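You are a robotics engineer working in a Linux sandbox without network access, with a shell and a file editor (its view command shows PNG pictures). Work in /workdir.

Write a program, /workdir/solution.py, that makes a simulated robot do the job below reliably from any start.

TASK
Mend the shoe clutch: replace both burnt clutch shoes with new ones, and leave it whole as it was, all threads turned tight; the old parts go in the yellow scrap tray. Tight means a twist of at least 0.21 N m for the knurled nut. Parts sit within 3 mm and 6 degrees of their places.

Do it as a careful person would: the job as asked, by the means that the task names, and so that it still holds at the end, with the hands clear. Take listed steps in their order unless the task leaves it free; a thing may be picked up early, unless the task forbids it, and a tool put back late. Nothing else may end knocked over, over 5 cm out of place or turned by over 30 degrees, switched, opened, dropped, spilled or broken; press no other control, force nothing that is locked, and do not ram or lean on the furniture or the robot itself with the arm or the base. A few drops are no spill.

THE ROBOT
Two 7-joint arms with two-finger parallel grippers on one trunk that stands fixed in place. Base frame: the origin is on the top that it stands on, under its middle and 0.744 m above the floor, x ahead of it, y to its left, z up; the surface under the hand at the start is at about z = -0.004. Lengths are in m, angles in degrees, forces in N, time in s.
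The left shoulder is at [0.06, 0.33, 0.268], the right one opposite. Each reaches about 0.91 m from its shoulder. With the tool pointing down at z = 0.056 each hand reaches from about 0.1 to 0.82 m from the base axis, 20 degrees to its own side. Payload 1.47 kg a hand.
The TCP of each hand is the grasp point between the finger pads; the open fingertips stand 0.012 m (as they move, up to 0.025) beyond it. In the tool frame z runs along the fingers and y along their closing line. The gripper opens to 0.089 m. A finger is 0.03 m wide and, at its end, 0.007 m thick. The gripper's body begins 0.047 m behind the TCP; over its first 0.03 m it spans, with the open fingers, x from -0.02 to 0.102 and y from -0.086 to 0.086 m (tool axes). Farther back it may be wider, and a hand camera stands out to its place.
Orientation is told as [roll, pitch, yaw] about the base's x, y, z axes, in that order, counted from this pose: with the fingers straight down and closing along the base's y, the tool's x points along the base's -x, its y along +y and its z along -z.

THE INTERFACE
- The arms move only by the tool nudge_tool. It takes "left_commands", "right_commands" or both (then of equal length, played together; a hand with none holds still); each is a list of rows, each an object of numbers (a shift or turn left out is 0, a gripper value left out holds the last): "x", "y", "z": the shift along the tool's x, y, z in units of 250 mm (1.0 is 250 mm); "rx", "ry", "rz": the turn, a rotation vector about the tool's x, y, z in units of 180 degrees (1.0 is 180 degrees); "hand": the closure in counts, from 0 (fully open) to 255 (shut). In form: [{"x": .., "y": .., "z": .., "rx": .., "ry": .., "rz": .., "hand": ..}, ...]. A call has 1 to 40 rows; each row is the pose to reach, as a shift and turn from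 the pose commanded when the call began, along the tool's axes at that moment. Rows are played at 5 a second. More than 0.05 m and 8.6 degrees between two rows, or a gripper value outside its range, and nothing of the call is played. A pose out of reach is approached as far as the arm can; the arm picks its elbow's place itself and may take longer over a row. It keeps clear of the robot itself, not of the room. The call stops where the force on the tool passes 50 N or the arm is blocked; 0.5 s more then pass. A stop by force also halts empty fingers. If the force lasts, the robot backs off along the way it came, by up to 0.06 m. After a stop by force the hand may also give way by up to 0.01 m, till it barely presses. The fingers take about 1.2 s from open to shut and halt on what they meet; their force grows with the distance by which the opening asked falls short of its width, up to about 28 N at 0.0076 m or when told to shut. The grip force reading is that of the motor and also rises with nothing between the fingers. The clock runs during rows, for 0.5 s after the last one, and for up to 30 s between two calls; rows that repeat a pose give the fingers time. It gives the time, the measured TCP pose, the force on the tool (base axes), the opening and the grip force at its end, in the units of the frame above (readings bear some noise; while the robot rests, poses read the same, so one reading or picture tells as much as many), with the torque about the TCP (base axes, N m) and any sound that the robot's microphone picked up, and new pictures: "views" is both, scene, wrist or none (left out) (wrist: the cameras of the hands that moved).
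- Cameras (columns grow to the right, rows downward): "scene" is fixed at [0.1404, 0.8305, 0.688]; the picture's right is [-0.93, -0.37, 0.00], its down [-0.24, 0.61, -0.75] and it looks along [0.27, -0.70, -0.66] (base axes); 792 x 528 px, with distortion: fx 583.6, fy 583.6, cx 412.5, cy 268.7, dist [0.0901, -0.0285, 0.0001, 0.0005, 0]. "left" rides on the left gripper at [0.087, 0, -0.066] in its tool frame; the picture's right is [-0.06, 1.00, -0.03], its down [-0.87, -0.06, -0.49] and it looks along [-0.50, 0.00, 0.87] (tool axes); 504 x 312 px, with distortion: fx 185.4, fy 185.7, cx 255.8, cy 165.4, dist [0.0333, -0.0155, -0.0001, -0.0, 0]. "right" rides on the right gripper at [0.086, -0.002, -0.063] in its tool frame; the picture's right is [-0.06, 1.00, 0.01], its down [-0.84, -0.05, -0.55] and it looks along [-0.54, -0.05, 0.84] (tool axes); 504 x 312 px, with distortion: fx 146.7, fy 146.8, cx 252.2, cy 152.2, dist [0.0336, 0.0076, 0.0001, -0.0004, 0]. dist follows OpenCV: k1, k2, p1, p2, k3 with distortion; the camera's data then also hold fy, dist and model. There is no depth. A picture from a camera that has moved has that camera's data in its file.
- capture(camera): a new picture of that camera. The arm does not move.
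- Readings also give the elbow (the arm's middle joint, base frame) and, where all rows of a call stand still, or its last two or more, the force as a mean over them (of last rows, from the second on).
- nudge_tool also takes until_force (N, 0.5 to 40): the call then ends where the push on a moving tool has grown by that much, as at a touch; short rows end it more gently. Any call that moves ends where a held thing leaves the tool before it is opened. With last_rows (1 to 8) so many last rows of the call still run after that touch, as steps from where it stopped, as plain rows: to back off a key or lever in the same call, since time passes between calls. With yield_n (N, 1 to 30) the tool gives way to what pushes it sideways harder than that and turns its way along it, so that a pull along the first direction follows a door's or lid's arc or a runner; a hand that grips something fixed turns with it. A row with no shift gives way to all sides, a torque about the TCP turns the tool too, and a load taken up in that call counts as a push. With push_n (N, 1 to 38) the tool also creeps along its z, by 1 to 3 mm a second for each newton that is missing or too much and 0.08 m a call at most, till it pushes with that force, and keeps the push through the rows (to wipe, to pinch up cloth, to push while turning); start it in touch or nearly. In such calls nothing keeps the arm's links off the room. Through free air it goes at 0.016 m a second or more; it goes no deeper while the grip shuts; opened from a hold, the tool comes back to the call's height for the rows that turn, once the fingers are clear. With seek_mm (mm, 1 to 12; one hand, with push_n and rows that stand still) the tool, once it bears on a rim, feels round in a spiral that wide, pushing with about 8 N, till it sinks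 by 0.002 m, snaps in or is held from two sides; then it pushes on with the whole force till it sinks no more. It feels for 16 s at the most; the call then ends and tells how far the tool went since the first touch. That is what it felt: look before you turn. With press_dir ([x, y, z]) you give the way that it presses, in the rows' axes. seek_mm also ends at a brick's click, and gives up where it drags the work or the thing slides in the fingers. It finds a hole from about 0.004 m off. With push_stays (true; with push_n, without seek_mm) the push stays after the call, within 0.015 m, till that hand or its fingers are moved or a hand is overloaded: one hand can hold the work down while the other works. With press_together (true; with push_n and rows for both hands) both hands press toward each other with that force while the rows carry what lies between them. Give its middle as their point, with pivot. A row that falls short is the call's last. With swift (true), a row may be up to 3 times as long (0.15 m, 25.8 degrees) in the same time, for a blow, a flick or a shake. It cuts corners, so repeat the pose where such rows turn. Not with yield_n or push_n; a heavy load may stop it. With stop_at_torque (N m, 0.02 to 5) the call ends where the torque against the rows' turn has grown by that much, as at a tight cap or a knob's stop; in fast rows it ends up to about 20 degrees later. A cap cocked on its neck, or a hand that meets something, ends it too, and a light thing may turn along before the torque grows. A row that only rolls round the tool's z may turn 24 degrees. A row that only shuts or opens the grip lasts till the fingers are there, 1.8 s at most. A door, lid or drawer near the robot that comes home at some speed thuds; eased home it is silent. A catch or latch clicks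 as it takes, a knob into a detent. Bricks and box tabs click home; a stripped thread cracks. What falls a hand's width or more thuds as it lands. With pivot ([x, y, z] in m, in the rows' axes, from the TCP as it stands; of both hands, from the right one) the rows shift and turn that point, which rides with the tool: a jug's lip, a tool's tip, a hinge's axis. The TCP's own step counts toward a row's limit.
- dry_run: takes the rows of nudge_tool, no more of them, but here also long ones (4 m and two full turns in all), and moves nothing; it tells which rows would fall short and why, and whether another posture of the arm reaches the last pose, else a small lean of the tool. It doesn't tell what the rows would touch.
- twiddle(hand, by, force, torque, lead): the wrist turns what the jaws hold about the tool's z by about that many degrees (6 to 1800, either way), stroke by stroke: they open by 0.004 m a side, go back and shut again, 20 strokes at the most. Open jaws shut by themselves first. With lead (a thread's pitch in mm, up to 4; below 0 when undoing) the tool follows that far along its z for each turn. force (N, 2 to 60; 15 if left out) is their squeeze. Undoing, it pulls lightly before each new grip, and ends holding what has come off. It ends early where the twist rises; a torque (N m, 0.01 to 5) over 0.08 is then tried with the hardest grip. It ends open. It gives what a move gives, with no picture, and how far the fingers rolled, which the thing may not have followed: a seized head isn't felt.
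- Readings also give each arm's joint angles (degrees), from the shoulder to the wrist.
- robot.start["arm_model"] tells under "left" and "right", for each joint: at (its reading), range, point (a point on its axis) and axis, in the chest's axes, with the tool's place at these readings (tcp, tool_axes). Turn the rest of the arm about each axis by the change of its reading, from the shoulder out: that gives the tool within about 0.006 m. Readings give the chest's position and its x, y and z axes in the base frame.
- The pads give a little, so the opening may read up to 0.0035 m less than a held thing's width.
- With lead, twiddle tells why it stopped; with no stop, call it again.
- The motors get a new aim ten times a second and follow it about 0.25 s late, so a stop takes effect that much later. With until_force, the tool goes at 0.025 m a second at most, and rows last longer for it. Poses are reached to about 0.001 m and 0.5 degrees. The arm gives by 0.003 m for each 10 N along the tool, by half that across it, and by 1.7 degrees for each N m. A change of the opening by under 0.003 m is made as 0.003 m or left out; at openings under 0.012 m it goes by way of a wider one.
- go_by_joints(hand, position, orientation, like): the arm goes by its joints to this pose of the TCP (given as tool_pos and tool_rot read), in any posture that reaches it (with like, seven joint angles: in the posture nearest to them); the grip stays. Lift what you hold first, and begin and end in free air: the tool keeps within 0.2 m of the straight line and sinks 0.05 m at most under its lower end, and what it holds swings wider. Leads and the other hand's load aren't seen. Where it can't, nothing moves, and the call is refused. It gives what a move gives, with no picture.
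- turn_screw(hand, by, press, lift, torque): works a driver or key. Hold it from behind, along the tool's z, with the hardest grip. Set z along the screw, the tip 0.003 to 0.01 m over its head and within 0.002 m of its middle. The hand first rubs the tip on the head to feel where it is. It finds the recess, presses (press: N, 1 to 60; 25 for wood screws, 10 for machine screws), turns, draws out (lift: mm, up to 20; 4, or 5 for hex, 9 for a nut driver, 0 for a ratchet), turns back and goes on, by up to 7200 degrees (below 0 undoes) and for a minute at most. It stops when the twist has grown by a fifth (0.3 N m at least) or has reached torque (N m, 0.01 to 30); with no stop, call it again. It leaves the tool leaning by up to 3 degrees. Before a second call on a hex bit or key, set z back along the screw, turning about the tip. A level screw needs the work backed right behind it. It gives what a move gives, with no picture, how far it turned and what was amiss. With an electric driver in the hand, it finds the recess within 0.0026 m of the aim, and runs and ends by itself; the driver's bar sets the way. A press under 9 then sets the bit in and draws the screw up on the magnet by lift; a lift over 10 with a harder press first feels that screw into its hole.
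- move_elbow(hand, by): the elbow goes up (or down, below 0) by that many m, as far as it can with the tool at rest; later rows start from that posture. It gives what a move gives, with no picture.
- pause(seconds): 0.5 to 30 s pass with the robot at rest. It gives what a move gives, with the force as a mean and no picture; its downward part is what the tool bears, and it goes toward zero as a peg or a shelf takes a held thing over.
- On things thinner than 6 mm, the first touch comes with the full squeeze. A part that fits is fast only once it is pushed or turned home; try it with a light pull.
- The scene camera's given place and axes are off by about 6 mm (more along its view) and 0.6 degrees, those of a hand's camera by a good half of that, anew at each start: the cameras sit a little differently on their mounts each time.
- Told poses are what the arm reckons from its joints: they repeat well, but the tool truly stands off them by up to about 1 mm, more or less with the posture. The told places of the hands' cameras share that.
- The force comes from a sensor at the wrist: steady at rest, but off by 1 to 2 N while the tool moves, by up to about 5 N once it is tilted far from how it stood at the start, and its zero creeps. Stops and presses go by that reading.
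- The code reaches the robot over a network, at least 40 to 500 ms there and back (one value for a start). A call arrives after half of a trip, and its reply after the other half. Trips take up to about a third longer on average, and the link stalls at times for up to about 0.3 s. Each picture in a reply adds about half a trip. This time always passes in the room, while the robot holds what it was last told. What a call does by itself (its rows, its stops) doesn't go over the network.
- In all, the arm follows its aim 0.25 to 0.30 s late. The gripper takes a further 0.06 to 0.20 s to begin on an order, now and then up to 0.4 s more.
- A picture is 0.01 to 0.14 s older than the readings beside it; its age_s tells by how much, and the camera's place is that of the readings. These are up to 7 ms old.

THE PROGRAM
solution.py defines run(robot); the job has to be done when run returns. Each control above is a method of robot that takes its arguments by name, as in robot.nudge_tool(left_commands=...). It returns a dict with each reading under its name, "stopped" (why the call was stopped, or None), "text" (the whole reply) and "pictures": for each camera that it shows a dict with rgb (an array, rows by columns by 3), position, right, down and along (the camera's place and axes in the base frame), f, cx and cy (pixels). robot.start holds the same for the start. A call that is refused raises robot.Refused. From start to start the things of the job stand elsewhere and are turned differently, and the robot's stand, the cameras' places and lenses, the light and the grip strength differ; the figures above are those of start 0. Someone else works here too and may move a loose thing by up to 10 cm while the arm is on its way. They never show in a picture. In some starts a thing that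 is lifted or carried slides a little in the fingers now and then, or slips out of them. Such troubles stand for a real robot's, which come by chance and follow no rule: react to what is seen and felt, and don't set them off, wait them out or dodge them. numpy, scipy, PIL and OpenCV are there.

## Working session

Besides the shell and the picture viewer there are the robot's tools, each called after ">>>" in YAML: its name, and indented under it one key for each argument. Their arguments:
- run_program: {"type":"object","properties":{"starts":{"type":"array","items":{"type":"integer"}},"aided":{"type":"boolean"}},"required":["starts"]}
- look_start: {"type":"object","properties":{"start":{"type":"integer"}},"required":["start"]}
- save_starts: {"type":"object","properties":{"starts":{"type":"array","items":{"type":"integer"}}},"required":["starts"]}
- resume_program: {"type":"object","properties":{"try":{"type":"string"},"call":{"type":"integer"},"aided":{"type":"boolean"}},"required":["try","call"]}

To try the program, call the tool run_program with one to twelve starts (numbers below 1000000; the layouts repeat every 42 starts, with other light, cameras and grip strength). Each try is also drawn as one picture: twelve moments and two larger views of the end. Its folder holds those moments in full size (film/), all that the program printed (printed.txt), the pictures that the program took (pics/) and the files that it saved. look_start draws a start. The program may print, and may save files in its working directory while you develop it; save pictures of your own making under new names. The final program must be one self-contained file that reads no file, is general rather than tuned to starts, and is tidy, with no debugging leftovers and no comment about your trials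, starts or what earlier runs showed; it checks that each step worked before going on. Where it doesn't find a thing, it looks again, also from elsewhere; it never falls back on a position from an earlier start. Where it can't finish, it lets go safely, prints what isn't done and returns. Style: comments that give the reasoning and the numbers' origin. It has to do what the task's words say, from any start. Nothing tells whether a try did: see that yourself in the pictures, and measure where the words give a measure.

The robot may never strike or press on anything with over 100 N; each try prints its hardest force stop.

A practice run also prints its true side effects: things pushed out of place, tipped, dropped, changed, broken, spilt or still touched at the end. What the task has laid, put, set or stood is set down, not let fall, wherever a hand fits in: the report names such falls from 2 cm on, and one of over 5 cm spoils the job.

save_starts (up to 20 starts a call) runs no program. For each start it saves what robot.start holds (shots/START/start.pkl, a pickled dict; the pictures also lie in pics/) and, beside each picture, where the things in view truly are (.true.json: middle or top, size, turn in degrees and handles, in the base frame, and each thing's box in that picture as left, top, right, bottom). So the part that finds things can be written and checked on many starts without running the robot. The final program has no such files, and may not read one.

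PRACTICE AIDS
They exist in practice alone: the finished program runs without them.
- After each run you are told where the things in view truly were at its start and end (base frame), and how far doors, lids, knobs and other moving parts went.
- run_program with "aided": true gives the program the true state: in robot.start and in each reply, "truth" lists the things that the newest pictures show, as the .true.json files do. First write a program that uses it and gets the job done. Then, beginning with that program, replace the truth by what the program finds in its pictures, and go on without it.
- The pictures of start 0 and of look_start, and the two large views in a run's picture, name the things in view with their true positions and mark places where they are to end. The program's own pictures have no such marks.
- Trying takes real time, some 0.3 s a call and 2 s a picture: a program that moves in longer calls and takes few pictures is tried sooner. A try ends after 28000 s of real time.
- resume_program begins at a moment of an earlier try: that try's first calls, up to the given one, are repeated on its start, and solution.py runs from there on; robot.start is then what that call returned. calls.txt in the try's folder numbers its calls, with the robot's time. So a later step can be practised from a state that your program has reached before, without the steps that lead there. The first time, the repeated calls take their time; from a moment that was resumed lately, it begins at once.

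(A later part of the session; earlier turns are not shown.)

>>> run_program:
  starts: [1,3,7,14,24,25,26,27,31,32,35,37]
  aided: true

```text
start 1: the program ran to its end; ended at 1009 s after 389 calls; force stops 0; side effects: sc burnt was dropped, not set down; picture: runs/027_start1/film.png
truly, at the start (base frame, m): side plate middle [0.279, 0.164, 0.057], turned -146.0 degrees; clutch drum middle [0.28, 0.164, 0.055], turned -146.0 degrees; relined clutch shoe middle [0.188, 0.063, 0.006], turned 48.0 degrees; relined clutch shoe middle [0.165, -0.001, 0.006], turned 54.0 degrees; relined clutch shoe middle [0.26, 0.193, 0.04], turned 124.0 degrees; knurled nut middle [0.28, 0.164, 0.086], turned -146.0 degrees; yellow scrap tray top [0.506, 0.355, 0.0], turned -135.0 degrees; leaflet middle [0.466, -0.033, 0.129], turned -150.0 degrees; yellow scrap tray middle [0.506, 0.355, 0.01], turned -135.0 degrees
truly, at the end (base frame, m): side plate middle [0.341, 0.324, 0.003], turned -90.0 degrees; clutch drum middle [0.502, 0.193, 0.02], turned -80.0 degrees; relined clutch shoe middle [0.264, 0.133, 0.04], turned -117.0 degrees; relined clutch shoe middle [0.524, 0.336, 0.01], turned 136.0 degrees; relined clutch shoe middle [0.49, 0.37, 0.01], turned -48.0 degrees; knurled nut middle [0.368, 0.248, 0.003], turned -27.0 degrees; burnt clutch shoe middle [0.283, -0.005, 0.014], turned -163.0 degrees; burnt clutch shoe middle [0.258, -0.035, 0.014], turned -162.0 degrees; yellow scrap tray top [0.506, 0.355, 0.0], turned -135.0 degrees; leaflet middle [0.47, -0.039, 0.129], turned -148.0 degrees; yellow scrap tray middle [0.506, 0.355, 0.01], turned -135.0 degrees; wheel hood middle [-0.088, -0.064, 0.068], turned -179.0 degrees
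Stopped: no hand has room to move the new shoe. Not done: fit the new shoes, put back the side plate, put back the drum, tighten the nut, check the work.

start 3: the program ran to its end; ended at 1462 s after 559 calls; force stops 0; side effects: sc burnt was dropped, not set down; picture: runs/027_start3/film.png
truly, at the start (base frame, m): side plate middle [0.2, 0.172, 0.051], turned -143.0 degrees; clutch drum middle [0.201, 0.172, 0.049], turned -143.0 degrees; relined clutch shoe middle [0.254, 0.289, 0.0], turned 65.0 degrees; relined clutch shoe middle [0.121, 0.105, 0.0], turned 34.0 degrees; knurled nut middle [0.201, 0.172, 0.08], turned -143.0 degrees; yellow scrap tray top [0.441, 0.373, -0.006], turned -155.0 degrees; leaflet middle [0.422, -0.015, 0.123], turned -140.0 degrees; yellow scrap tray middle [0.441, 0.373, 0.004], turned -155.0 degrees
truly, at the end (base frame, m): side plate middle [0.009, 0.128, -0.003], turned -110.0 degrees; clutch drum middle [0.365, 0.193, 0.014], turned -179.0 degrees; relined clutch shoe middle [0.395, 0.116, 0.009], turned -137.0 degrees; relined clutch shoe middle [0.431, 0.397, 0.004], turned 115.0 degrees; relined clutch shoe middle [0.452, 0.352, 0.004], turned 116.0 degrees; knurled nut middle [0.353, 0.121, -0.003], turned -109.0 degrees; burnt clutch shoe middle [0.263, 0.423, 0.008], turned -154.0 degrees; burnt clutch shoe middle [0.283, 0.249, 0.008], turned 141.0 degrees; yellow scrap tray top [0.441, 0.373, -0.006], turned -155.0 degrees; leaflet middle [0.423, -0.016, 0.123], turned -141.0 degrees; yellow scrap tray middle [0.441, 0.373, 0.004], turned -155.0 degrees
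Stopped: no hand has room to move the new shoe. Not done: fit the new shoes, put back the side plate, put back the drum, tighten the nut, check the work.

start 7: the program ran to its end; ended at 689 s after 287 calls; force stops 0; side effects: sc burnt was dropped, not set down; picture: runs/027_start7/film.png
truly, at the start (base frame, m): side plate middle [0.3, 0.121, 0.052], turned -101.0 degrees; clutch drum middle [0.301, 0.122, 0.05], turned -101.0 degrees; relined clutch shoe middle [0.294, -0.047, 0.001], turned -172.0 degrees; relined clutch shoe middle [0.168, 0.001, 0.001], turned -18.0 degrees; relined clutch shoe middle [0.267, 0.128, 0.035], turned 169.0 degrees; knurled nut middle [0.301, 0.122, 0.081], turned -101.0 degrees; burnt clutch shoe middle [0.323, 0.147, 0.035], turned 49.0 degrees; yellow scrap tray top [0.354, 0.428, -0.005], turned -112.0 degrees; leaflet middle [0.496, 0.076, 0.124], turned -94.0 degrees; yellow scrap tray middle [0.354, 0.428, 0.005], turned -112.0 degrees; wheel hood middle [0.258, -0.309, 0.063], turned -106.0 degrees
truly, at the end (base frame, m): side plate middle [0.226, 0.26, -0.002], turned -90.0 degrees; clutch drum middle [0.105, 0.16, 0.015], turned -80.0 degrees; relined clutch shoe middle [0.294, -0.047, 0.001], turned -172.0 degrees; relined clutch shoe middle [0.404, 0.21, 0.01], turned -113.0 degrees; relined clutch shoe middle [0.378, 0.418, 0.005], turned -25.0 degrees; knurled nut middle [0.19, 0.184, -0.002], turned 66.0 degrees; burnt clutch shoe middle [0.33, 0.437, 0.005], turned -21.0 degrees; burnt clutch shoe middle [0.389, 0.251, 0.001], turned -20.0 degrees; yellow scrap tray top [0.354, 0.428, -0.005], turned -112.0 degrees; leaflet middle [0.505, 0.073, 0.124], turned -96.0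 degrees; yellow scrap tray middle [0.354, 0.428, 0.005], turned -112.0 degrees
Note: the nut slipped out of the fingers; looking for it.
Stopped: no hand has room to move the new shoe. Not done: fit the new shoes, put back the side plate, put back the drum, tighten the nut, check the work.

start 14: the program ran to its end; ended at 788 s after 338 calls; force stops 0; side effects: none; picture: runs/027_start14/film.png
truly, at the start (base frame, m): side plate middle [0.267, 0.199, 0.059], turned -92.0 degrees; clutch drum middle [0.268, 0.199, 0.058], turned -92.0 degrees; relined clutch shoe middle [0.321, -0.012, 0.008], turned 172.0 degrees; relined clutch shoe middle [0.429, 0.205, 0.008], turned -160.0 degrees; relined clutch shoe middle [0.233, 0.201, 0.042], turned 178.0 degrees; knurled nut middle [0.268, 0.199, 0.088], turned -92.0 degrees; burnt clutch shoe middle [0.286, 0.228, 0.042], turned 58.0 degrees; yellow scrap tray top [0.263, 0.48, 0.002], turned -104.0 degrees; leaflet middle [0.567, 0.114, 0.131], turned -92.0 degrees; yellow scrap tray middle [0.263, 0.48, 0.012], turned -104.0 degrees; wheel hood middle [0.265, -0.257, 0.07], turned -104.0 degrees
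truly, at the end (base frame, m): side plate middle [0.403, 0.094, 0.005], turned -90.0 degrees; clutch drum middle [0.079, 0.124, 0.022], turned -38.0 degrees; relined clutch shoe middle [0.077, 0.229, 0.008], turned -81.0 degrees; relined clutch shoe middle [0.429, 0.205, 0.008], turned -160.0 degrees; relined clutch shoe middle [0.286, 0.473, 0.012], turned 169.0 degrees; knurled nut middle [0.273, 0.32, 0.005], turned -40.0 degrees; burnt clutch shoe middle [0.236, 0.486, 0.012], turned -14.0 degrees; burnt clutch shoe middle [0.215, -0.072, 0.016], turned -107.0 degrees; yellow scrap tray top [0.263, 0.48, 0.002], turned -105.0 degrees; yellow scrap tray middle [0.263, 0.48, 0.012], turned -105.0 degrees; leaflet middle [0.567, 0.114, 0.131], turned -92.0 degrees; wheel hood middle [0.265, -0.257, 0.07], turned -104.0 degrees
Note: the burnt shoe slipped out of the fingers; looking for it.
Stopped: no hand has room to move the new shoe. Not done: fit the new shoes, put back the side plate, put back the drum, tighten the nut, check the work.

start 24: the program ran to its end; ended at 748 s after 335 calls; force stops 0; side effects: sc burnt was dropped, not set down; picture: runs/027_start24/film.png
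truly, at the start (base frame, m): side plate middle [0.269, 0.125, 0.054], turned -95.0 degrees; clutch drum middle [0.269, 0.125, 0.053], turned -95.0 degrees; relined clutch shoe middle [0.243, 0.012, 0.004], turned 7.0 degrees; relined clutch shoe middle [0.168, 0.204, 0.004], turned 0.0 degrees; relined clutch shoe middle [0.235, 0.129, 0.038], turned 175.0 degrees; knurled nut middle [0.269, 0.125, 0.083], turned -95.0 degrees; burnt clutch shoe middle [0.289, 0.153, 0.038], turned 55.0 degrees; yellow scrap tray top [0.287, 0.443, -0.002], turned -109.0 degrees; leaflet middle [0.51, 0.205, 0.126], turned -106.0 degrees; yellow scrap tray middle [0.287, 0.443, 0.008], turned -109.0 degrees
truly, at the end (base frame, m): side plate middle [0.052, 0.164, 0.0], turned -90.0 degrees; clutch drum middle [0.123, 0.058, 0.017], turned -140.0 degrees; relined clutch shoe middle [0.243, 0.012, 0.004], turned 7.0 degrees; relined clutch shoe middle [0.168, 0.204, 0.004], turned 0.0 degrees; relined clutch shoe middle [0.305, 0.436, 0.008], turned 161.0 degrees; knurled nut middle [0.34, 0.24, 0.0], turned 19.0 degrees; burnt clutch shoe middle [0.248, 0.429, 0.008], turned 50.0 degrees; burnt clutch shoe middle [0.347, -0.174, 0.011], turned 169.0 degrees; yellow scrap tray top [0.276, 0.447, -0.002], turned -113.0 degrees; wheel hood middle [0.228, -0.303, 0.065], turned -45.0 degrees; peg holder middle [0.31, -0.298, 0.011], turned -45.0 degrees; tool rest middle [0.349, -0.337, 0.033], turned -45.0 degrees; leaflet middle [0.512, 0.204, 0.126], turned -107.0 degrees
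Stopped: no hand has room to move the burnt shoe. Not done: lay the burnt shoes in the tray, fit the new shoes, put back the side plate, put back the drum, tighten the nut, check the work.

start 25: the program ran to its end; ended at 841 s after 328 calls; force stops 0; side effects: sc burnt was dropped, not set down; picture: runs/027_start25/film.png
truly, at the start (base frame, m): side plate middle [0.306, 0.116, 0.055], turned -102.0 degrees; clutch drum middle [0.306, 0.116, 0.054], turned -102.0 degrees; relined clutch shoe middle [0.221, 0.163, 0.005], turned 31.0 degrees; relined clutch shoe middle [0.359, -0.041, 0.005], turned -47.0 degrees; knurled nut middle [0.306, 0.116, 0.084], turned -102.0 degrees; yellow scrap tray top [0.336, 0.427, -0.001], turned -109.0 degrees; yellow scrap tray middle [0.336, 0.427, 0.009], turned -109.0 degrees; leaflet middle [0.568, -0.028, 0.127], turned -95.0 degrees
truly, at the end (base frame, m): side plate middle [0.218, 0.278, 0.001], turned -70.0 degrees; clutch drum middle [0.11, 0.056, 0.018], turned -160.0 degrees; relined clutch shoe middle [0.315, 0.436, 0.009], turned 161.0 degrees; relined clutch shoe middle [0.359, -0.041, 0.005], turned -47.0 degrees; relined clutch shoe middle [0.363, 0.42, 0.009], turned -18.0 degrees; knurled nut middle [0.35, 0.235, 0.001], turned 0.0 degrees; burnt clutch shoe middle [0.157, 0.146, 0.012], turned 111.0 degrees; burnt clutch shoe middle [0.472, 0.286, 0.005], turned 72.0 degrees; yellow scrap tray top [0.337, 0.428, -0.001], turned -109.0 degrees; yellow scrap tray middle [0.337, 0.428, 0.009], turned -109.0 degrees; leaflet middle [0.568, -0.028, 0.127], turned -95.0 degrees
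Stopped: no hand has room to move the new shoe. Not done: fit the new shoes, put back the side plate, put back the drum, tighten the nut, check the work.

start 26: the program ran to its end; ended at 47 s after 23 calls; force stops 0; side effects: none; picture: runs/027_start26/film.png
truly, at the start (base frame, m): side plate middle [0.233, 0.153, 0.058], turned -81.0 degrees; clutch drum middle [0.233, 0.154, 0.057], turned -81.0 degrees; relined clutch shoe middle [0.336, 0.056, 0.007], turned 12.0 degrees; relined clutch shoe middle [0.136, 0.079, 0.007], turned 92.0 degrees; knurled nut middle [0.233, 0.154, 0.087], turned -81.0 degrees; burnt clutch shoe middle [0.245, 0.185, 0.041], turned 69.0 degrees; yellow scrap tray top [0.196, 0.429, 0.001], turned -62.0 degrees; leaflet middle [0.489, 0.097, 0.13], turned -71.0 degrees; wheel hood middle [0.299, -0.242, 0.069], turned -58.0 degrees; yellow scrap tray middle [0.196, 0.429, 0.011], turned -62.0 degrees; tool rest middle [0.41, -0.302, 0.037], turned -58.0 degrees; peg holder middle [0.38, -0.256, 0.014], turned -58.0 degrees
truly, at the end (base frame, m): side plate middle [0.233, 0.153, 0.058], turned -81.0 degrees; clutch drum middle [0.233, 0.154, 0.057], turned -81.0 degrees; relined clutch shoe middle [0.336, 0.056, 0.007], turned 12.0 degrees; relined clutch shoe middle [0.136, 0.079, 0.007], turned 92.0 degrees; knurled nut middle [0.233, 0.154, 0.087], turned -81.0 degrees; yellow scrap tray top [0.196, 0.429, 0.001], turned -62.0 degrees; leaflet middle [0.489, 0.097, 0.13], turned -71.0 degrees; wheel hood middle [0.299, -0.242, 0.069], turned -58.0 degrees; tool rest middle [0.41, -0.302, 0.037], turned -58.0 degrees; peg holder middle [0.38, -0.256, 0.014], turned -58.0 degrees
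Stopped: the tray is out of reach. Not done: find the parts, undo the nut, take off the drum, find the side plate, take off the side plate, find the burnt shoes, lay the burnt shoes in the tray, fit the new shoes, put back the side plate, put back the drum, tighten the nut, check the work.

start 27: the program ran to its end; ended at 1070 s after 408 calls; force stops 0; side effects: sc burnt was dropped, not set down; picture: runs/027_start27/film.png
truly, at the start (base frame, m): side plate middle [0.216, 0.298, 0.06], turned -82.0 degrees; clutch drum middle [0.216, 0.299, 0.058], turned -82.0 degrees; relined clutch shoe middle [0.148, 0.09, 0.009], turned -46.0 degrees; relined clutch shoe middle [0.319, 0.164, 0.009], turned -31.0 degrees; knurled nut middle [0.216, 0.299, 0.089], turned -82.0 degrees; burnt clutch shoe middle [0.237, 0.272, 0.043], turned -52.0 degrees; burnt clutch shoe middle [0.229, 0.33, 0.043], turned 68.0 degrees; leaflet middle [0.503, 0.361, 0.132], turned -68.0 degrees; wheel hood middle [0.291, -0.103, 0.071], turned -133.0 degrees; yellow scrap tray middle [0.139, 0.584, 0.013], turned -68.0 degrees; tool rest middle [0.26, -0.226, 0.039], turned -133.0 degrees; peg holder middle [0.297, -0.185, 0.016], turned -133.0 degrees
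truly, at the end (base frame, m): side plate middle [0.014, 0.168, 0.006], turned -50.0 degrees; clutch drum middle [0.373, 0.059, 0.023], turned -120.0 degrees; relined clutch shoe middle [0.468, -0.284, 0.009], turned 14.0 degrees; relined clutch shoe middle [0.321, 0.166, 0.009], turned -31.0 degrees; relined clutch shoe middle [0.159, 0.594, 0.013], turned -157.0 degrees; knurled nut middle [0.418, 0.166, 0.006], turned -21.0 degrees; burnt clutch shoe middle [0.375, 0.363, 0.017], turned -75.0 degrees; burnt clutch shoe middle [0.117, 0.576, 0.013], turned -158.0 degrees; yellow scrap tray top [0.139, 0.584, 0.003], turned -68.0 degrees; wheel hood middle [0.291, -0.103, 0.071], turned -133.0 degrees; tool rest middle [0.26, -0.226, 0.039], turned -133.0 degrees; peg holder middle [0.297, -0.185, 0.016], turned -133.0 degrees; leaflet middle [0.503, 0.361, 0.132], turned -68.0 degrees
Note: the new shoe slipped out of the fingers; looking for it.
Stopped: no hand has room to move the new shoe. Not done: fit the new shoes, put back the side plate, put back the drum, tighten the nut, check the work.

start 31: the program ran to its end; ended at 997 s after 423 calls; force stops 0; side effects: sc burnt was dropped, not set down; picture: runs/027_start31/film.png
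truly, at the start (base frame, m): side plate middle [0.216, 0.252, 0.055], turned -78.0 degrees; clutch drum middle [0.216, 0.253, 0.054], turned -78.0 degrees; relined clutch shoe middle [0.287, 0.06, 0.005], turned 32.0 degrees; relined clutch shoe middle [0.187, 0.002, 0.005], turned -174.0 degrees; knurled nut middle [0.216, 0.253, 0.084], turned -78.0 degrees; burnt clutch shoe middle [0.239, 0.228, 0.039], turned -48.0 degrees; wheel hood middle [0.351, -0.193, 0.066], turned -77.0 degrees; leaflet middle [0.433, 0.293, 0.127], turned -67.0 degrees; yellow scrap tray middle [0.15, 0.531, 0.009], turned -70.0 degrees; peg holder middle [0.423, -0.233, 0.012], turned -77.0 degrees
truly, at the end (base frame, m): side plate middle [-0.033, 0.178, 0.001], turned -30.0 degrees; clutch drum middle [0.089, 0.083, 0.018], turned -60.0 degrees; relined clutch shoe middle [0.287, 0.06, 0.005], turned 32.0 degrees; relined clutch shoe middle [0.187, 0.002, 0.005], turned -174.0 degrees; relined clutch shoe middle [0.182, 0.245, 0.039], turned -168.0 degrees; knurled nut middle [0.112, 0.169, 0.001], turned 84.0 degrees; burnt clutch shoe middle [0.239, 0.228, 0.039], turned -48.0 degrees; burnt clutch shoe middle [0.615, 0.162, 0.007], turned 76.0 degrees; leaflet middle [0.449, 0.297, 0.127], turned -70.0 degrees; wheel hood middle [0.351, -0.193, 0.066], turned -77.0 degrees; tool rest middle [0.436, -0.286, 0.034], turned -77.0 degrees; peg holder middle [0.423, -0.233, 0.012], turned -77.0 degrees
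Note: the burnt shoe slipped out of the fingers; looking for it.
Note: the burnt shoe slipped out of the fingers; looking for it.
Stopped: the burnt shoe could not be moved. Not done: lay the burnt shoes in the tray, fit the new shoes, put back the side plate, put back the drum, tighten the nut, check the work.

start 32: the program ran to its end; ended at 1052 s after 420 calls; force stops 0; side effects: sc burnt on the floor; sc burnt was dropped, not set down; picture: runs/027_start32/film.png
truly, at the start (base frame, m): side plate middle [0.265, 0.144, 0.057], turned -80.0 degrees; clutch drum middle [0.266, 0.144, 0.055], turned -80.0 degrees; relined clutch shoe middle [0.164, 0.053, 0.006], turned 111.0 degrees; knurled nut middle [0.266, 0.144, 0.086], turned -80.0 degrees; burnt clutch shoe middle [0.277, 0.175, 0.04], turned 70.0 degrees; yellow scrap tray top [0.196, 0.419, 0.0], turned -71.0 degrees; leaflet middle [0.549, 0.11, 0.129], turned -98.0 degrees; yellow scrap tray middle [0.196, 0.419, 0.01], turned -71.0 degrees; wheel hood middle [0.375, -0.295, 0.068], turned -81.0 degrees
truly, at the end (base frame, m): side plate middle [0.226, -0.106, 0.003], turned -71.0 degrees; clutch drum middle [0.31, 0.009, 0.02], turned -120.0 degrees; relined clutch shoe middle [0.418, 0.021, 0.006], turned 178.0 degrees; relined clutch shoe middle [0.196, -0.218, 0.006], turned 96.0 degrees; relined clutch shoe middle [0.215, 0.427, 0.01], turned 15.0 degrees; knurled nut middle [0.384, 0.164, 0.003], turned 21.0 degrees; burnt clutch shoe middle [0.171, 0.41, 0.01], turned 19.0 degrees; yellow scrap tray top [0.197, 0.419, 0.0], turned -71.0 degrees; leaflet middle [0.55, 0.11, 0.129], turned -98.0 degrees; wheel hood middle [0.375, -0.295, 0.068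], turned -81.0 degrees; yellow scrap tray middle [0.197, 0.419, 0.01], turned -71.0 degrees; peg holder middle [0.444, -0.34, 0.013], turned -81.0 degrees; tool rest middle [0.453, -0.394, 0.036], turned -81.0 degrees
Stopped: there is no place for the new shoe. Not done: fit the new shoes, put back the side plate, put back the drum, tighten the nut, check the work.

start 35: the program ran to its end; ended at 1177 s after 471 calls; force stops 0; side effects: sc burnt was dropped, not set down; sc burnt was dropped, not set down; picture: runs/027_start35/film.png
truly, at the start (base frame, m): side plate middle [0.234, 0.28, 0.053], turned -89.0 degrees; clutch drum middle [0.234, 0.281, 0.052], turned -89.0 degrees; relined clutch shoe middle [0.273, 0.417, 0.003], turned -41.0 degrees; relined clutch shoe middle [0.237, 0.148, 0.003], turned 119.0 degrees; relined clutch shoe middle [0.199, 0.28, 0.037], turned -179.0 degrees; knurled nut middle [0.234, 0.281, 0.082], turned -89.0 degrees; burnt clutch shoe middle [0.251, 0.252, 0.037], turned -59.0 degrees; yellow scrap tray top [0.201, 0.585, -0.003], turned -77.0 degrees; leaflet middle [0.485, 0.402, 0.126], turned -94.0 degrees; wheel hood middle [0.222, -0.181, 0.065], turned -48.0 degrees; tool rest middle [0.341, -0.222, 0.032], turned -48.0 degrees; peg holder middle [0.305, -0.181, 0.01], turned -48.0 degrees; yellow scrap tray middle [0.201, 0.585, 0.007], turned -77.0 degrees
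truly, at the end (base frame, m): side plate middle [0.376, 0.062, -0.001], turned -110.0 degrees; clutch drum middle [0.076, 0.179, 0.017], turned -80.0 degrees; relined clutch shoe middle [0.273, 0.417, 0.003], turned -41.0 degrees; relined clutch shoe middle [0.239, 0.147, 0.003], turned 120.0 degrees; relined clutch shoe middle [0.221, 0.59, 0.007], turned -167.0 degrees; knurled nut middle [0.356, 0.141, -0.001], turned 3.0 degrees; burnt clutch shoe middle [0.131, 0.017, 0.003], turned 177.0 degrees; burnt clutch shoe middle [0.275, 0.176, 0.003], turned 63.0 degrees; yellow scrap tray top [0.201, 0.585, -0.003], turned -77.0 degrees; wheel hood middle [0.222, -0.181, 0.065], turned -48.0 degrees; leaflet middle [0.485, 0.402, 0.126], turned -94.0 degrees; peg holder middle [0.305, -0.181, 0.01], turned -48.0 degrees; tool rest middle [0.341, -0.222, 0.032], turned -48.0 degrees
Note: the burnt shoe slipped out of the fingers; looking for it.
Stopped: the burnt shoe could not be moved. Not done: lay the burnt shoes in the tray, fit the new shoes, put back the side plate, put back the drum, tighten the nut, check the work.

start 37: the program ran to its end; ended at 432 s after 178 calls; force stops 0; side effects: sc scrap was pushed out of place; sc burnt was dropped, not set down; picture: runs/027_start37/film.png
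truly, at the start (base frame, m): side plate middle [0.225, 0.285, 0.059], turned -79.0 degrees; clutch drum middle [0.226, 0.286, 0.057], turned -79.0 degrees; relined clutch shoe middle [0.253, 0.104, 0.008], turned 11.0 degrees; relined clutch shoe middle [0.131, 0.007, 0.008], turned 178.0 degrees; knurled nut middle [0.226, 0.286, 0.088], turned -79.0 degrees; burnt clutch shoe middle [0.237, 0.318, 0.042], turned 71.0 degrees; leaflet middle [0.496, 0.256, 0.131], turned -77.0 degrees; wheel hood middle [0.295, -0.162, 0.07], turned -75.0 degrees; yellow scrap tray middle [0.184, 0.572, 0.012], turned -90.0 degrees; peg holder middle [0.368, -0.199, 0.015], turned -75.0 degrees; tool rest middle [0.383, -0.252, 0.038], turned -75.0 degrees
truly, at the end (base frame, m): side plate middle [0.126, 0.165, 0.005], turned -50.0 degrees; clutch drum middle [0.315, -0.024, 0.022], turned -60.0 degrees; relined clutch shoe middle [0.253, 0.104, 0.008], turned 11.0 degrees; relined clutch shoe middle [0.131, 0.007, 0.008], turned 178.0 degrees; relined clutch shoe middle [0.191, 0.279, 0.042], turned -169.0 degrees; knurled nut middle [0.33, 0.164, 0.005], turned 1.0 degrees; burnt clutch shoe middle [0.284, 0.582, 0.008], turned 5.0 degrees; burnt clutch shoe middle [0.236, 0.318, 0.042], turned 70.0 degrees; yellow scrap tray top [0.139, 0.623, 0.002], turned -92.0 degrees; leaflet middle [0.496, 0.256, 0.131], turned -77.0 degrees; wheel hood middle [0.295, -0.162, 0.07], turned -75.0 degrees; yellow scrap tray middle [0.139, 0.623, 0.012], turned -92.0 degrees; tool rest middle [0.383, -0.252, 0.038], turned -75.0 degrees; peg holder middle [0.368, -0.199, 0.015], turned -75.0 degrees
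Stopped: no hand has room to move the burnt shoe. Not done: lay the burnt shoes in the tray, fit the new shoes, put back the side plate, put back the drum, tighten the nut, check the work.
```

```bash
cd /workdir && for n in 1 24 ; do echo == $n; grep -E "DROPPED|FOUND|REACH|reached False|BROUGHT|lower" runs/027_start$n/notes.txt | tail -n +10 | cut -c1-170; done
```

```text
== 1
[131] t=307.7 REACH burnt shoe left cost 149.96 [263.46 132.53  30.52]
[141] t=336.5 DROPPED burnt shoe 48.27
[156] t=381.5 FOUND 0 burnt shoe True 1 z 44 tilt 13 cpu 12 | true-est [ 53.95 -26.35  -4.51] yaw 0.7 tilt 0
[156] t=381.5 REACH burnt shoe left cost 216.04 [257.18 193.72  40.16]
[170] t=408.0 BROUGHT [522.37 338.49   0.34] 135.39 tilt 0.00
[171] t=411.7 lower burnt shoe False [-0.04  0.47  5.95 -0.04  0.15  0.03] | true-est [-209.05 -172.14   23.71] yaw -11.4 tilt 0
[187] t=445.0 FOUND 1 nut True 1 z 0 tilt 0 cpu 2 | true-est [-0.09  0.25 -0.51] yaw 0.0 tilt 0
[193] t=456.7 BROUGHT [488.78 371.62   0.35] -44.95 tilt 0.00
[194] t=460.9 lower burnt shoe True [ 0.62  0.72  2.92  0.19 -0.17 -0.14] | true-est [-176.67 -205.69   26.73] yaw -10.9 tilt 0
[197] t=465.4 REACH burnt shoe left cost 97.34 [314.81 166.1   30.27]
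[206] t=485.7 DROPPED burnt shoe 53.20
[219] t=521.4 FOUND 2 burnt shoe True 1 z 16 tilt 90 cpu 13 | true-est [ 0.31 -0.23 -4.95] yaw -3.4 tilt 90
[219] t=521.4 REACH burnt shoe right cost 92.53 [283.46 -14.38  12.46]
[237] t=576.1 FOUND 3 burnt shoe True 1 z 16 tilt 89 cpu 12 | true-est [ 1.    0.18 -5.44] yaw -6.7 tilt 90
[237] t=576.1 reached False burnt shoe right cost 92.53 [277.17   4.41  12.88]
[237] t=576.1 REACH burnt shoe right cost 98.67 [277.17   4.41  12.88]
[255] t=632.9 FOUND 4 burnt shoe True 1 z 4 tilt 3 cpu 12 | true-est [ 91.73 -34.9   -8.09] yaw -6.1 tilt 90
[255] t=632.9 reached False burnt shoe right cost 98.67 [166.1   -0.67   0.16]
[255] t=632.9 REACH burnt shoe left cost 118.92 [166.1   -0.67   0.16]
[267] t=655.8 BROUGHT [523.85 336.71   0.34] 135.05 tilt 0.00
[268] t=660.0 lower burnt shoe True [-0.2   0.04  1.02 -0.01  0.15  0.24] | true-est [-242.95 -341.56  -10.36] yaw 0.7 tilt 90
[271] t=664.8 REACH new shoe left cost 44.89 [187.83  63.52  -3.39]
[283] t=697.9 FOUND 5 new shoe True 1 z 5 tilt 18 cpu 14 | true-est [148.84  66.16   0.57] yaw -5.7 tilt 0
[283] t=697.9 reached False new shoe left cost 44.89 [187.63  63.61  -3.39]
[283] t=697.9 REACH new shoe left cost 46.28 [187.63  63.61  -3.39]
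[292] t=718.4 DROPPED new shoe 90.37
[309] t=777.7 FOUND 6 new shoe True 1 z 0 tilt 0 cpu 24 | true-est [ 0.48 -0.55 -0.61] yaw -0.1 tilt 0
[309] t=777.7 REACH new shoe right cost 42.35 [85.52 81.55 -3.39]
[319] t=800.2 DROPPED new shoe 37.70
[331] t=842.0 FOUND 7 new shoe True 1 z 20 tilt 180 cpu 22 | true-est [ 1.03 -0.22 -0.64] yaw 0.2 tilt 180
[331] t=842.0 REACH new shoe right cost 207.55 [204.97  49.22  16.64]
[343] t=881.1 BROUGHT [192.05  67.83  15.27] 160.00 tilt 90.00
[344] t=885.0 lower new shoe True [-0.64 -0.06  0.05  0.27 -0.02  0.16] | true-est [ 0.47 -0.49  0.43] yaw 5.3 tilt 90
[347] t=889.3 REACH new shoe left cost 159.33 [191.58  68.01  15.27]
[365] t=932.9 BROUGHT [195.82  36.69  -3.73] -100.00 tilt 0.00
[366] t=937.5 lower new shoe True [ 0.28  0.84  0.55 -0.07 -0.03 -0.12] | true-est [-0.61 -0.26  0.18] yaw 0.1 tilt 1
[369] t=942.7 REACH new shoe left cost 48.53 [196.39  36.11  -3.73]
[382] t=975.1 BROUGHT [263.81 132.44  30.26] -116.46 tilt 0.00
[383] t=982.6 lower new shoe True [ 0.25  0.25 -0.14 -0.02 -0.24 -0.27] | true-est [ 0.06  0.86 -0.12] yaw -0.3 tilt 0
== 24
[138] t=288.8 REACH burnt shoe left cost 153.81 [289.7  153.8   27.34]
[149] t=316.9 DROPPED burnt shoe 29.56
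[164] t=357.6 FOUND 0 burnt shoe True 1 z 52 tilt 6 cpu 12 | true-est [ 46.01 -34.57 -14.83] yaw -0.7 tilt 0
[164] t=357.6 REACH burnt shoe left cost 167.38 [237.01 129.9   45.21]
[184] t=404.2 FOUND 1 burnt shoe True 1 z 41 tilt 3 cpu 12 | true-est [ 49.07 -33.64  -5.59] yaw 0.5 tilt 0
[184] t=404.2 reached False burnt shoe left cost 167.38 [235.41 128.35  34.68]
[184] t=404.2 REACH burnt shoe left cost 161.17 [235.41 128.35  34.68]
[202] t=446.1 FOUND 2 burnt shoe True 1 z 43 tilt 4 cpu 11 | true-est [ 49.13 -33.87  -6.6 ] yaw 0.3 tilt 0
[202] t=446.1 reached False burnt shoe left cost 161.17 [235.45 129.05  35.74]
[202] t=446.1 REACH burnt shoe left cost 160.11 [235.45 129.05  35.74]
[214] t=466.1 BROUGHT [307.16 436.63  -3.7 ] -18.96 tilt 0.00
[215] t=469.5 lower burnt shoe False [ 0.27  0.16  5.45 -0.17  0.07 -0.04] | true-est [  89.51 -163.72   -7.75] yaw 4.0 tilt 180
[225] t=484.0 BROUGHT [307.02 434.23  -3.7 ] 161.04 tilt 0.00
[226] t=487.9 lower burnt shoe True [-0.91 -0.24  2.8   0.17  0.18  0.07] | true-est [  89.06 -161.2    -5.09] yaw 3.9 tilt 180
[229] t=492.0 REACH burnt shoe left cost 100.62 [283.77  93.41  27.43]
[237] t=511.9 DROPPED burnt shoe 32.48
[250] t=545.3 FOUND 3 burnt shoe True 1 z -0 tilt 0 cpu 13 | true-est [0.91 0.24 0.81] yaw 1.0 tilt 180
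[250] t=545.3 REACH burnt shoe left cost 151.99 [396.09 272.76  -6.81]
[262] t=571.0 FOUND 4 tray True 1 z -0 tilt 0 cpu 5 | true-est [-0.18  0.15  1.15] yaw -0.1 tilt 0
[262] t=571.0 reached False burnt shoe left cost 151.99 [396.12 272.84  -6.81]
[262] t=571.0 REACH burnt shoe left cost 166.66 [396.12 272.84  -6.81]
[271] t=593.0 BROUGHT [254.08 456.2   -3.15] -22.91 tilt 0.00
[272] t=595.5 lower burnt shoe False [-0.1   0.07 20.79 -0.09  0.12 -0.05] | true-est [-1.04 -0.3   0.35] yaw -0.0 tilt 179
[280] t=608.2 BROUGHT [254.08 456.2   -0.48] 157.09 tilt 8.00
[281] t=610.7 lower burnt shoe False [ 2.65 -0.03 20.24 -0.07 -0.08 -0.13] | true-est [ 0.44 -0.59  2.63] yaw 1.0 tilt 180
[291] t=625.9 BROUGHT [305.9  303.18  -6.77] -60.00 tilt 0.00
[292] t=630.3 lower burnt shoe True [ 0.19  0.38 -0.17  0.06  0.12  0.04] | true-est [-0.33 -0.18  0.94] yaw -0.0 tilt 180
[295] t=635.2 REACH burnt shoe right cost 84.70 [306.8  302.03  -6.77]
[307] t=668.2 BROUGHT [ 305.82 -128.57   12.23] -100.00 tilt 90.00
[308] t=672.0 lower burnt shoe True [-1.48  0.06 -0.07  0.11 -0.14 -0.02] | true-est [0.41 0.79 2.3 ] yaw -10.8 tilt 90
[311] t=675.9 REACH burnt shoe left cost 31.54 [ 306.37 -128.01   12.23]
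[333] t=730.0 FOUND 5 burnt shoe True 1 z 7 tilt 6 cpu 10 | true-est [ 100.27 -183.34   -4.13] yaw 11.3 tilt 90
[333] t=730.0 reached False burnt shoe left cost 31.54 [247.8    8.97   0.06]
```

```bash
cd /workdir && for n in 3 7 14 25 27; do echo == $n; grep -E "DROPPED|FOUND|reached False|NOT br|lower|REFUSED" runs/027_start$n/notes.txt | grep -vE "lower (nut|drum|side)" | cut -c1-150 | sed 's/ t=[0-9.]*//; s/true-est//; s/ shoe//'; done
```

```text
== 3
[165] DROPPED burnt 27.94
[182] FOUND 0 nut True 1 z -0 tilt 0 cpu 3 |  [-0.35 -0.81 -0.5 ] yaw -0.0 tilt 0
[190] FOUND 1 burnt True 1 z 44 tilt 5 cpu 15 |  [  5.9  -59.18  -9.4 ] yaw -0.9 tilt 0
[205] lower burnt True [-0.73 -0.16  0.05  0.04 -0.24 -0.1 ] |  [-154.9  -204.87   -8.73] yaw -3.0 tilt 22
[216] DROPPED burnt 127.40
[234] FOUND 2 new True 1 z 2 tilt 16 cpu 22 |  [-87.44  27.55   3.13] yaw -3.4 tilt 0
[246] FOUND 3 burnt True 1 z 0 tilt 0 cpu 37 |  [ 89.11 -29.24  -0.57] yaw 1.5 tilt 0
[262] lower burnt True [ 0.72 -0.04  0.31 -0.17  0.06  0.14] |  [ 39.26 157.9   -0.54] yaw -3.1 tilt 0
[281] lower burnt True [-0.73 -0.5  -0.48 -0.04 -0.11 -0.14] |  [-133.51 -250.17   -8.21] yaw -2.6 tilt 22
[295] DROPPED new 55.04
[312] FOUND 4 new True 1 z 20 tilt 180 cpu 29 |  [-46.3   45.56  -0.5 ] yaw 10.7 tilt 0
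[326] lower new True [ 0.17  0.65 -0.73  0.19  0.21  0.2 ] |  [ 44.39 262.24  -0.81] yaw -6.8 tilt 0
[341] lower new True [-0.42  0.61 -0.77 -0.03  0.29  0.03] |  [164.82 401.55   0.19] yaw -2.9 tilt 0
[344] reached False new left cost 241.47 [  95.85 -103.43    9.23]
[344] reached False new left cost 67.02 [  95.85 -103.43    9.23]
[358] lower new True [ 1.05 -0.13 -0.07 -0.07 -0.09  0.01] |  [104.85 382.77  -1.26] yaw 2.2 tilt 0
[371] REFUSED go_by_joints it found no way there; nothing moved
[374] DROPPED new 123.56
[387] FOUND 5 new True 1 z 2 tilt 2 cpu 20 |  [-0.13 -0.19 -2.81] yaw 0.4 tilt 0
[413] FOUND 6 new True 1 z 24 tilt 128 cpu 22 |  [-58.93  18.65   2.47] yaw 8.0 tilt 0
[413] reached False new right cost 103.16 [314.31 266.22  14.98]
[427] lower new True [ 0.47 -1.01 -0.1   0.09 -0.2  -0.18] |  [ -14.41 -128.42    1.24] yaw -4.5 tilt 0
[441] FOUND 7 new True 1 z 18 tilt 90 cpu 12 |  [ -18.18 -129.41    0.5 ] yaw -14.1 tilt 0
[461] FOUND 8 new True 1 z 2 tilt 1 cpu 12 |  [ 0.74 -2.04 -2.81] yaw 0.4 tilt 0
[461] reached False new right cost 50.76 [251.14 293.87  -7.19]
[474] lower new True [-0.19 -0.02  0.85 -0.03 -0.16  0.18] |  [-0.25 -0.61 -1.12] yaw -0.1 tilt 0
[496] FOUND 9 new True 1 z 38 tilt 3 cpu 21 |  [-0.26 -3.62 -3.24] yaw -0.1 tilt 0
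[496] reached False new right cost 46.21 [234.84 180.02  28.86]
[508] DROPPED new 102.05
[525] FOUND 10 nut True 1 z -0 tilt 0 cpu 2 |  [-0.23 -0.74 -0.49] yaw 0.0 tilt 0
[531] FOUND 11 new True 1 z 9 tilt 10 cpu 21 |  [ 95.1  -31.21  -9.8 ] yaw -5.1 tilt 90
[542] DROPPED new 61.44
[557] FOUND 12 new True 1 z 18 tilt 90 cpu 19 |  [-1.48 -1.38 -4.54] yaw 5.3 tilt 90
== 7
[13] REFUSED go_by_joints it found no way there; nothing moved
[108] FOUND 0 nut True 1 z 0 tilt 0 cpu 2 |  [ 0.38 -0.62  0.29] yaw 0.0 tilt 0
[133] REFUSED go_by_joints it found no way there; nothing moved
[182] DROPPED burnt 62.29
[194] FOUND 1 burnt True 1 z 42 tilt 6 cpu 12 |  [58.66 19.28 -4.46] yaw 1.2 tilt 0
[208] lower burnt False [-0.09 -0.08  5.83 -0.15  0.03  0.32] |  [-100.13 -227.6   -10.73] yaw -10.3 tilt 175
[219] lower burnt True [-0.27 -0.4   4.92 -0.04  0.08 -0.35] |  [-144.46 -208.58   -9.82] yaw -9.3 tilt 175
[230] DROPPED burnt 34.13
[243] FOUND 2 burnt True 1 z 0 tilt 0 cpu 13 |  [-0.65  0.52 -0.68] yaw -1.4 tilt 175
[251] REFUSED go_by_joints it found no way there; nothing moved
[258] lower burnt True [ 0.04 -0.36  1.59  0.06 -0.15 -0.17] |  [-2.2   0.18 -1.49] yaw 0.5 tilt 177
[271] DROPPED new 81.25
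[285] FOUND 3 new True 1 z 19 tilt 90 cpu 19 |  [-1.45 -1.69 -4.67] yaw 3.6 tilt 90
== 14
[112] REFUSED go_by_joints it found no way there; nothing moved
[161] DROPPED burnt 66.04
[174] FOUND 0 burnt True 1 z 44 tilt 9 cpu 12 |  [ 47.82 -28.88  -5.27] yaw 0.6 tilt 0
[193] FOUND 1 burnt True 1 z 54 tilt 12 cpu 12 |  [ 51.79 -30.7  -15.93] yaw -2.1 tilt 0
[193] reached False burnt left cost 241.71 [233.08 199.92  51.72]
[222] FOUND 2 burnt True 1 z 39 tilt 5 cpu 14 |  [ 50.07 -31.76  -1.8 ] yaw -0.7 tilt 0
[222] reached False burnt right cost 158.64 [232.65 202.67  37.35]
[238] lower burnt False [ 0.08  0.51  6.03  0.06 -0.01  0.17] |  [  -0.03 -305.14   25.14] yaw 12.5 tilt 0
[249] lower burnt True [-0.3  -0.03  3.33 -0.11  0.31  0.11] |  [  -1.39 -303.82   27.84] yaw 12.4 tilt 0
[261] DROPPED burnt 104.51
[274] FOUND 3 burnt True 1 z -0 tilt 0 cpu 12 |  [-0.58 -0.04  0.16] yaw -1.2 tilt 0
[296] FOUND 4 burnt True 1 z -0 tilt 0 cpu 11 |  [-1.89  0.14  0.17] yaw -0.4 tilt 0
[307] lower burnt True [-0.13  0.2   1.63 -0.2  -0.02 -0.12] |  [-0.44 -0.15 -0.46] yaw 0.4 tilt 0
[319] DROPPED new 51.49
[336] FOUND 5 new True 1 z 20 tilt 180 cpu 23 |  [-0.2   0.16  0.04] yaw -0.3 tilt 180
== 25
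[147] DROPPED burnt 62.45
[159] FOUND 0 burnt True 1 z 11 tilt 8 cpu 12 |  [-67.56 -16.54 -12.29] yaw -11.4 tilt 90
[176] lower burnt True [-0.16  0.33  4.11 -0.1  -0.19  0.11] |  [ 56.32 282.18  30.43] yaw -12.1 tilt 0
[190] lower burnt True [-0.39 -0.23  0.96  0.12 -0.31  0.26] |  [  14.16 -294.53   29.95] yaw 6.4 tilt 0
[208] FOUND 1 new True 1 z 19 tilt 90 cpu 21 |  [31.14 14.76 34.79] yaw -0.3 tilt 0
[208] reached False burnt left cost 97.31 [329.95 142.56  28.25]
[216] DROPPED burnt 50.72
[229] FOUND 2 burnt True 1 z 44 tilt 10 cpu 13 |  [-117.35   20.04  -45.38] yaw 3.7 tilt 90
[242] lower burnt False [ 0.    0.04 13.45 -0.1   0.1   0.16] |  [ 111.   -134.02  -16.54] yaw 0.4 tilt 0
[253] lower burnt True [ 0.24  0.09  4.51 -0.12 -0.07  0.14] |  [ 111.86 -134.82   -7.61] yaw 0.5 tilt 0
[279] FOUND 3 new True 1 z 19 tilt 90 cpu 21 |  [ 128.7  -179.85    0.81] yaw -6.2 tilt 0
[279] reached False new right cost 428.03 [220.51 140.86  13.19]
[303] FOUND 4 new True 1 z 18 tilt 90 cpu 22 |  [ 108.12 -191.55    1.78] yaw -3.4 tilt 0
[303] reached False new right cost 92.73 [260.7  148.65  12.21]
[326] FOUND 5 new True 1 z 19 tilt 90 cpu 129 |  [ 133.73 -151.18    0.8 ] yaw -5.0 tilt 0
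[326] reached False new right cost 177.77 [215.46 112.09  13.2 ]
== 27
[106] reached False drum right cost 3.01 [216.62 298.74  34.2 ]
[170] DROPPED burnt 91.12
[188] FOUND 0 burnt True 1 z 39 tilt 5 cpu 12 |  [45.41 35.91 -2.06] yaw -0.3 tilt 0
[207] lower burnt True [ 0.05  0.16  1.84  0.13 -0.02 -0.24] |  [-150.9   267.37   -1.39] yaw -6.8 tilt 90
[227] lower burnt True [-0.61 -0.15  2.37  0.12 -0.09 -0.11] |  [  70.16 -263.48   28.35] yaw 14.9 tilt 0
[238] DROPPED burnt 109.12
[255] FOUND 1 burnt True 1 z 15 tilt 7 cpu 11 |  [ 52.18 125.37 -17.54] yaw -13.7 tilt 90
[275] FOUND 2 burnt True 1 z 18 tilt 90 cpu 13 |  [ 0.13  1.72 -7.52] yaw 7.0 tilt 90
[275] reached False burnt left cost 183.94 [365.45 289.58  16.51]
[288] lower burnt True [ 2.18  0.14  0.28 -0.13  0.29 -0.02] |  [ 0.51  0.14 -0.35] yaw 0.1 tilt 90
[306] lower burnt True [-0.64  0.43  2.89 -0.08  0.07 -0.06] |  [ 1.41  1.98 -2.51] yaw 4.1 tilt 6
[320] lower burnt True [-0.37 -0.06  0.7   0.14  0.08  0.07] |  [1.6  0.82 0.02] yaw -0.4 tilt 0
[331] DROPPED new 109.14
[346] FOUND 3 new True 1 z 18 tilt 90 cpu 22 |  [-1.26  0.2  -3.68] yaw -6.5 tilt 90
[359] lower new True [-0.8  -0.22  0.07 -0.05 -0.02 -0.02] |  [0.15 0.28 0.57] yaw 13.0 tilt 90
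[386] FOUND 4 new True 1 z 51 tilt 106 cpu 13 |  [ 79.6  106.6  -27.08] yaw -9.7 tilt 0
[406] FOUND 5 new True 1 z 19 tilt 90 cpu 13 |  [ 85.81 199.78   0.42] yaw -10.4 tilt 0
[406] reached False new right cost 108.31 [225.28 -35.15  17.57]
```

```bash
cd /workdir && for n in 31 32 35 37; do echo == $n; grep -E "DROPPED|FOUND|reached False|NOT br|lower|REFUSED" runs/027_start$n/notes.txt | grep -vE "lower (nut|drum|side)" | cut -c1-150 | sed 's/ t=[0-9.]*//; s/true-est//; s/ shoe//'; done
```

```text
== 31
[128] FOUND 0 nut True 1 z -0 tilt 0 cpu 3 |  [-0.22 -0.57  0.36] yaw 0.0 tilt 0
[204] FOUND 1 burnt True 1 z -0 tilt 0 cpu 16 |  [-2.07 -2.59  0.46] yaw -0.1 tilt 0
[219] lower burnt True [ 0.06 -0.21  1.22  0.01 -0.02  0.09] |  [-2.69  0.17 -1.3 ] yaw -1.1 tilt 1
[231] DROPPED burnt 79.21
[245] FOUND 2 burnt True 1 z 15 tilt 91 cpu 12 |  [-0.42 -0.27 -3.7 ] yaw -6.5 tilt 90
[261] lower burnt True [ 1.74 -0.09  0.67 -0.   -0.19 -0.33] |  [-0.13  1.34 -0.34] yaw -9.3 tilt 90
[287] FOUND 3 burnt True 1 z 0 tilt 0 cpu 9 |  [-1.68 -1.52 -0.94] yaw -0.3 tilt 176
[307] FOUND 4 burnt True 1 z -0 tilt 0 cpu 9 |  [-1.69 -0.8  -0.6 ] yaw -0.8 tilt 176
[307] reached False burnt left cost 281.53 [617.69 162.8   -5.4 ]
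[326] FOUND 5 burnt True 1 z -0 tilt 0 cpu 10 |  [-1.82 -0.36 -0.61] yaw -0.7 tilt 176
[326] reached False burnt left cost 282.13 [617.82 162.36  -5.39]
[345] FOUND 6 burnt True 1 z -0 tilt 0 cpu 9 |  [-1.03 -0.71 -0.6 ] yaw -0.8 tilt 176
[345] reached False burnt left cost 281.99 [617.03 162.71  -5.4 ]
[364] FOUND 7 burnt True 1 z -0 tilt 0 cpu 9 |  [-1.61 -1.05 -0.62] yaw -0.5 tilt 176
[364] reached False burnt left cost 283.07 [616.61 163.05  -5.38]
[383] FOUND 8 burnt True 1 z -0 tilt 0 cpu 9 |  [-1.82 -0.74 -0.59] yaw -0.8 tilt 176
[383] reached False burnt left cost 282.44 [616.82 162.74  -5.41]
[402] FOUND 9 burnt True 1 z -0 tilt 0 cpu 9 |  [-1.05 -0.93 -0.6 ] yaw -0.6 tilt 176
[402] reached False burnt left cost 283.54 [616.05 162.93  -5.4 ]
[421] FOUND 10 burnt True 1 z -0 tilt 0 cpu 9 |  [-1.75 -0.68 -0.6 ] yaw -0.8 tilt 176
[421] reached False burnt left cost 283.64 [616.75 162.68  -5.4 ]
== 32
[13] REFUSED go_by_joints it found no way there; nothing moved
[144] DROPPED burnt 47.52
[157] FOUND 0 burnt True 1 z 47 tilt 8 cpu 12 |  [ 45.85  37.23 -10.12] yaw 1.4 tilt 0
[172] lower burnt True [-0.17  0.29 -0.34  0.09 -0.02  0.16] |  [  57.38 -252.89   30.3 ] yaw -9.6 tilt 0
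[183] DROPPED burnt 110.62
[196] FOUND 1 burnt True 1 z -0 tilt 0 cpu 11 |  [-0.67  0.92  0.43] yaw 0.1 tilt 180
[212] lower burnt True [ 0.27  0.26 -0.43 -0.12  0.01  0.12] |  [-0.15  0.91  0.08] yaw 0.9 tilt 180
[227] lower burnt True [ 0.05 -0.03  0.87 -0.13 -0.01  0.19] |  [-1.14 -0.12 -0.87] yaw -0.3 tilt 173
[238] DROPPED new 82.73
[252] FOUND 2 new True 1 z 48 tilt 161 cpu 23 |  [ 0.03  0.55 -2.31] yaw -0.2 tilt 161
[268] lower new True [ 0.17  0.77 -0.54  0.03 -0.    0.07] |  [ 1.08 -0.27  0.82] yaw 0.2 tilt 90
[275] reached False new left cost 81.45 [139.09 -99.69  14.34]
[288] lower new True [-0.33 -0.01  4.43  0.09  0.11  0.02] |  [-0.39  1.06 -4.77] yaw -7.0 tilt 11
[300] DROPPED new 72.21
[311] FOUND 3 new True 1 z -0 tilt 0 cpu 25 |  [ 0.23 -0.06  0.48] yaw 0.2 tilt 0
[325] lower new False [ 0.58 -0.6  35.77  0.06 -0.28 -0.01] |  [ -5.3   10.24 -45.11] yaw -10.0 tilt 49
[340] lower new False [ 0.4   0.58 34.76  0.1   0.02 -0.1 ] |  [ -5.18   9.58 -43.1 ] yaw -10.9 tilt 46
[355] lower new False [-0.19  0.18 37.33  0.2   0.04 -0.2 ] |  [ -6.36  10.64 -46.67] yaw -10.8 tilt 50
[370] lower new False [ 0.92  0.86 36.02  0.22 -0.05  0.33] |  [  5.48  10.42 -45.37] yaw -11.3 tilt 49
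[394] FOUND 4 nut True 1 z -0 tilt 0 cpu 3 |  [0.46 0.9  0.38] yaw 0.0 tilt 0
[399] lower new False [ 0.21 -0.1  39.84  0.14 -0.17 -0.24] |  [-15.34   2.16 -51.19] yaw -7.8 tilt 60
[410] lower new False [ 0.06  0.08 43.46  0.1   0.02  0.1 ] |  [ 19.     9.58 -54.8 ] yaw -9.1 tilt 59
== 35
[100] reached False drum right cost 3.04 [234.83 280.07  28.59]
[158] DROPPED burnt 63.70
[172] FOUND 0 burnt True 1 z 46 tilt 21 cpu 12 |  [ 52.59 -27.51  -3.43] yaw -0.5 tilt 0
[205] FOUND 1 burnt True 1 z -0 tilt 0 cpu 9 |  [-231.39   78.48    0.31] yaw 11.6 tilt 0
[216] lower burnt True [-0.3   0.61  0.62  0.03  0.11  0.  ] |  [  29.57 -338.91   30.37] yaw -12.8 tilt 0
[227] DROPPED burnt 65.22
[245] FOUND 2 burnt True 1 z 10 tilt 13 cpu 22 |  [34.56 31.33 -6.37] yaw -1.2 tilt 0
[262] FOUND 3 new True 1 z 12 tilt 3 cpu 20 |  [  0.2   15.02 -12.1 ] yaw -1.8 tilt 0
[262] reached False burnt left cost 152.46 [241.1  148.22   3.18]
[281] FOUND 4 burnt True 1 z -0 tilt 0 cpu 13 |  [34.33 34.71  0.26] yaw 1.2 tilt 0
[281] reached False burnt left cost 225.88 [239.67 146.29  -7.26]
[301] FOUND 5 burnt True 1 z -0 tilt 0 cpu 12 |  [33.74 33.57  0.29] yaw 1.2 tilt 0
[301] reached False burnt left cost 55.15 [240.26 146.43  -7.29]
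[322] FOUND 6 burnt True 1 z -0 tilt 0 cpu 13 |  [33.56 32.39  0.28] yaw 1.0 tilt 0
[322] reached False burnt left cost 57.78 [240.44 146.61  -7.28]
[343] FOUND 7 burnt True 1 z -0 tilt 0 cpu 12 |  [33.54 32.26  0.28] yaw 0.6 tilt 0
[343] reached False burnt left cost 57.97 [240.46 146.74  -7.28]
[364] FOUND 8 burnt True 1 z -0 tilt 0 cpu 12 |  [34.81 31.43  0.28] yaw 0.6 tilt 0
[364] reached False burnt left cost 58.73 [240.19 146.57  -7.28]
[385] FOUND 9 burnt True 1 z -0 tilt 0 cpu 12 |  [34.53 31.34  0.27] yaw 1.8 tilt 0
[385] reached False burnt left cost 58.97 [240.47 146.66  -7.27]
[406] FOUND 10 burnt True 1 z -0 tilt 0 cpu 11 |  [34.53 30.64  0.28] yaw 1.9 tilt 0
[406] reached False burnt left cost 58.44 [240.47 146.36  -7.28]
[427] FOUND 11 burnt True 1 z -0 tilt 0 cpu 11 |  [34.34 30.46  0.27] yaw 2.5 tilt 0
[427] reached False burnt left cost 58.13 [240.66 146.54  -7.27]
[448] FOUND 12 burnt True 1 z -0 tilt 0 cpu 12 |  [34.43 29.9   0.27] yaw 2.7 tilt 0
[448] reached False burnt left cost 57.75 [240.57 146.1   -7.27]
[469] FOUND 13 burnt True 1 z -0 tilt 0 cpu 11 |  [34.39 30.04  0.27] yaw 2.9 tilt 0
[469] reached False burnt left cost 57.70 [240.61 145.96  -7.27]
== 37
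[102] reached False drum right cost 3.37 [224.86 286.05  32.73]
[159] DROPPED burnt 60.53
[176] FOUND 0 burnt True 1 z 47 tilt 28 cpu 16 |  [45.95 39.2   2.95] yaw 0.6 tilt 0
```

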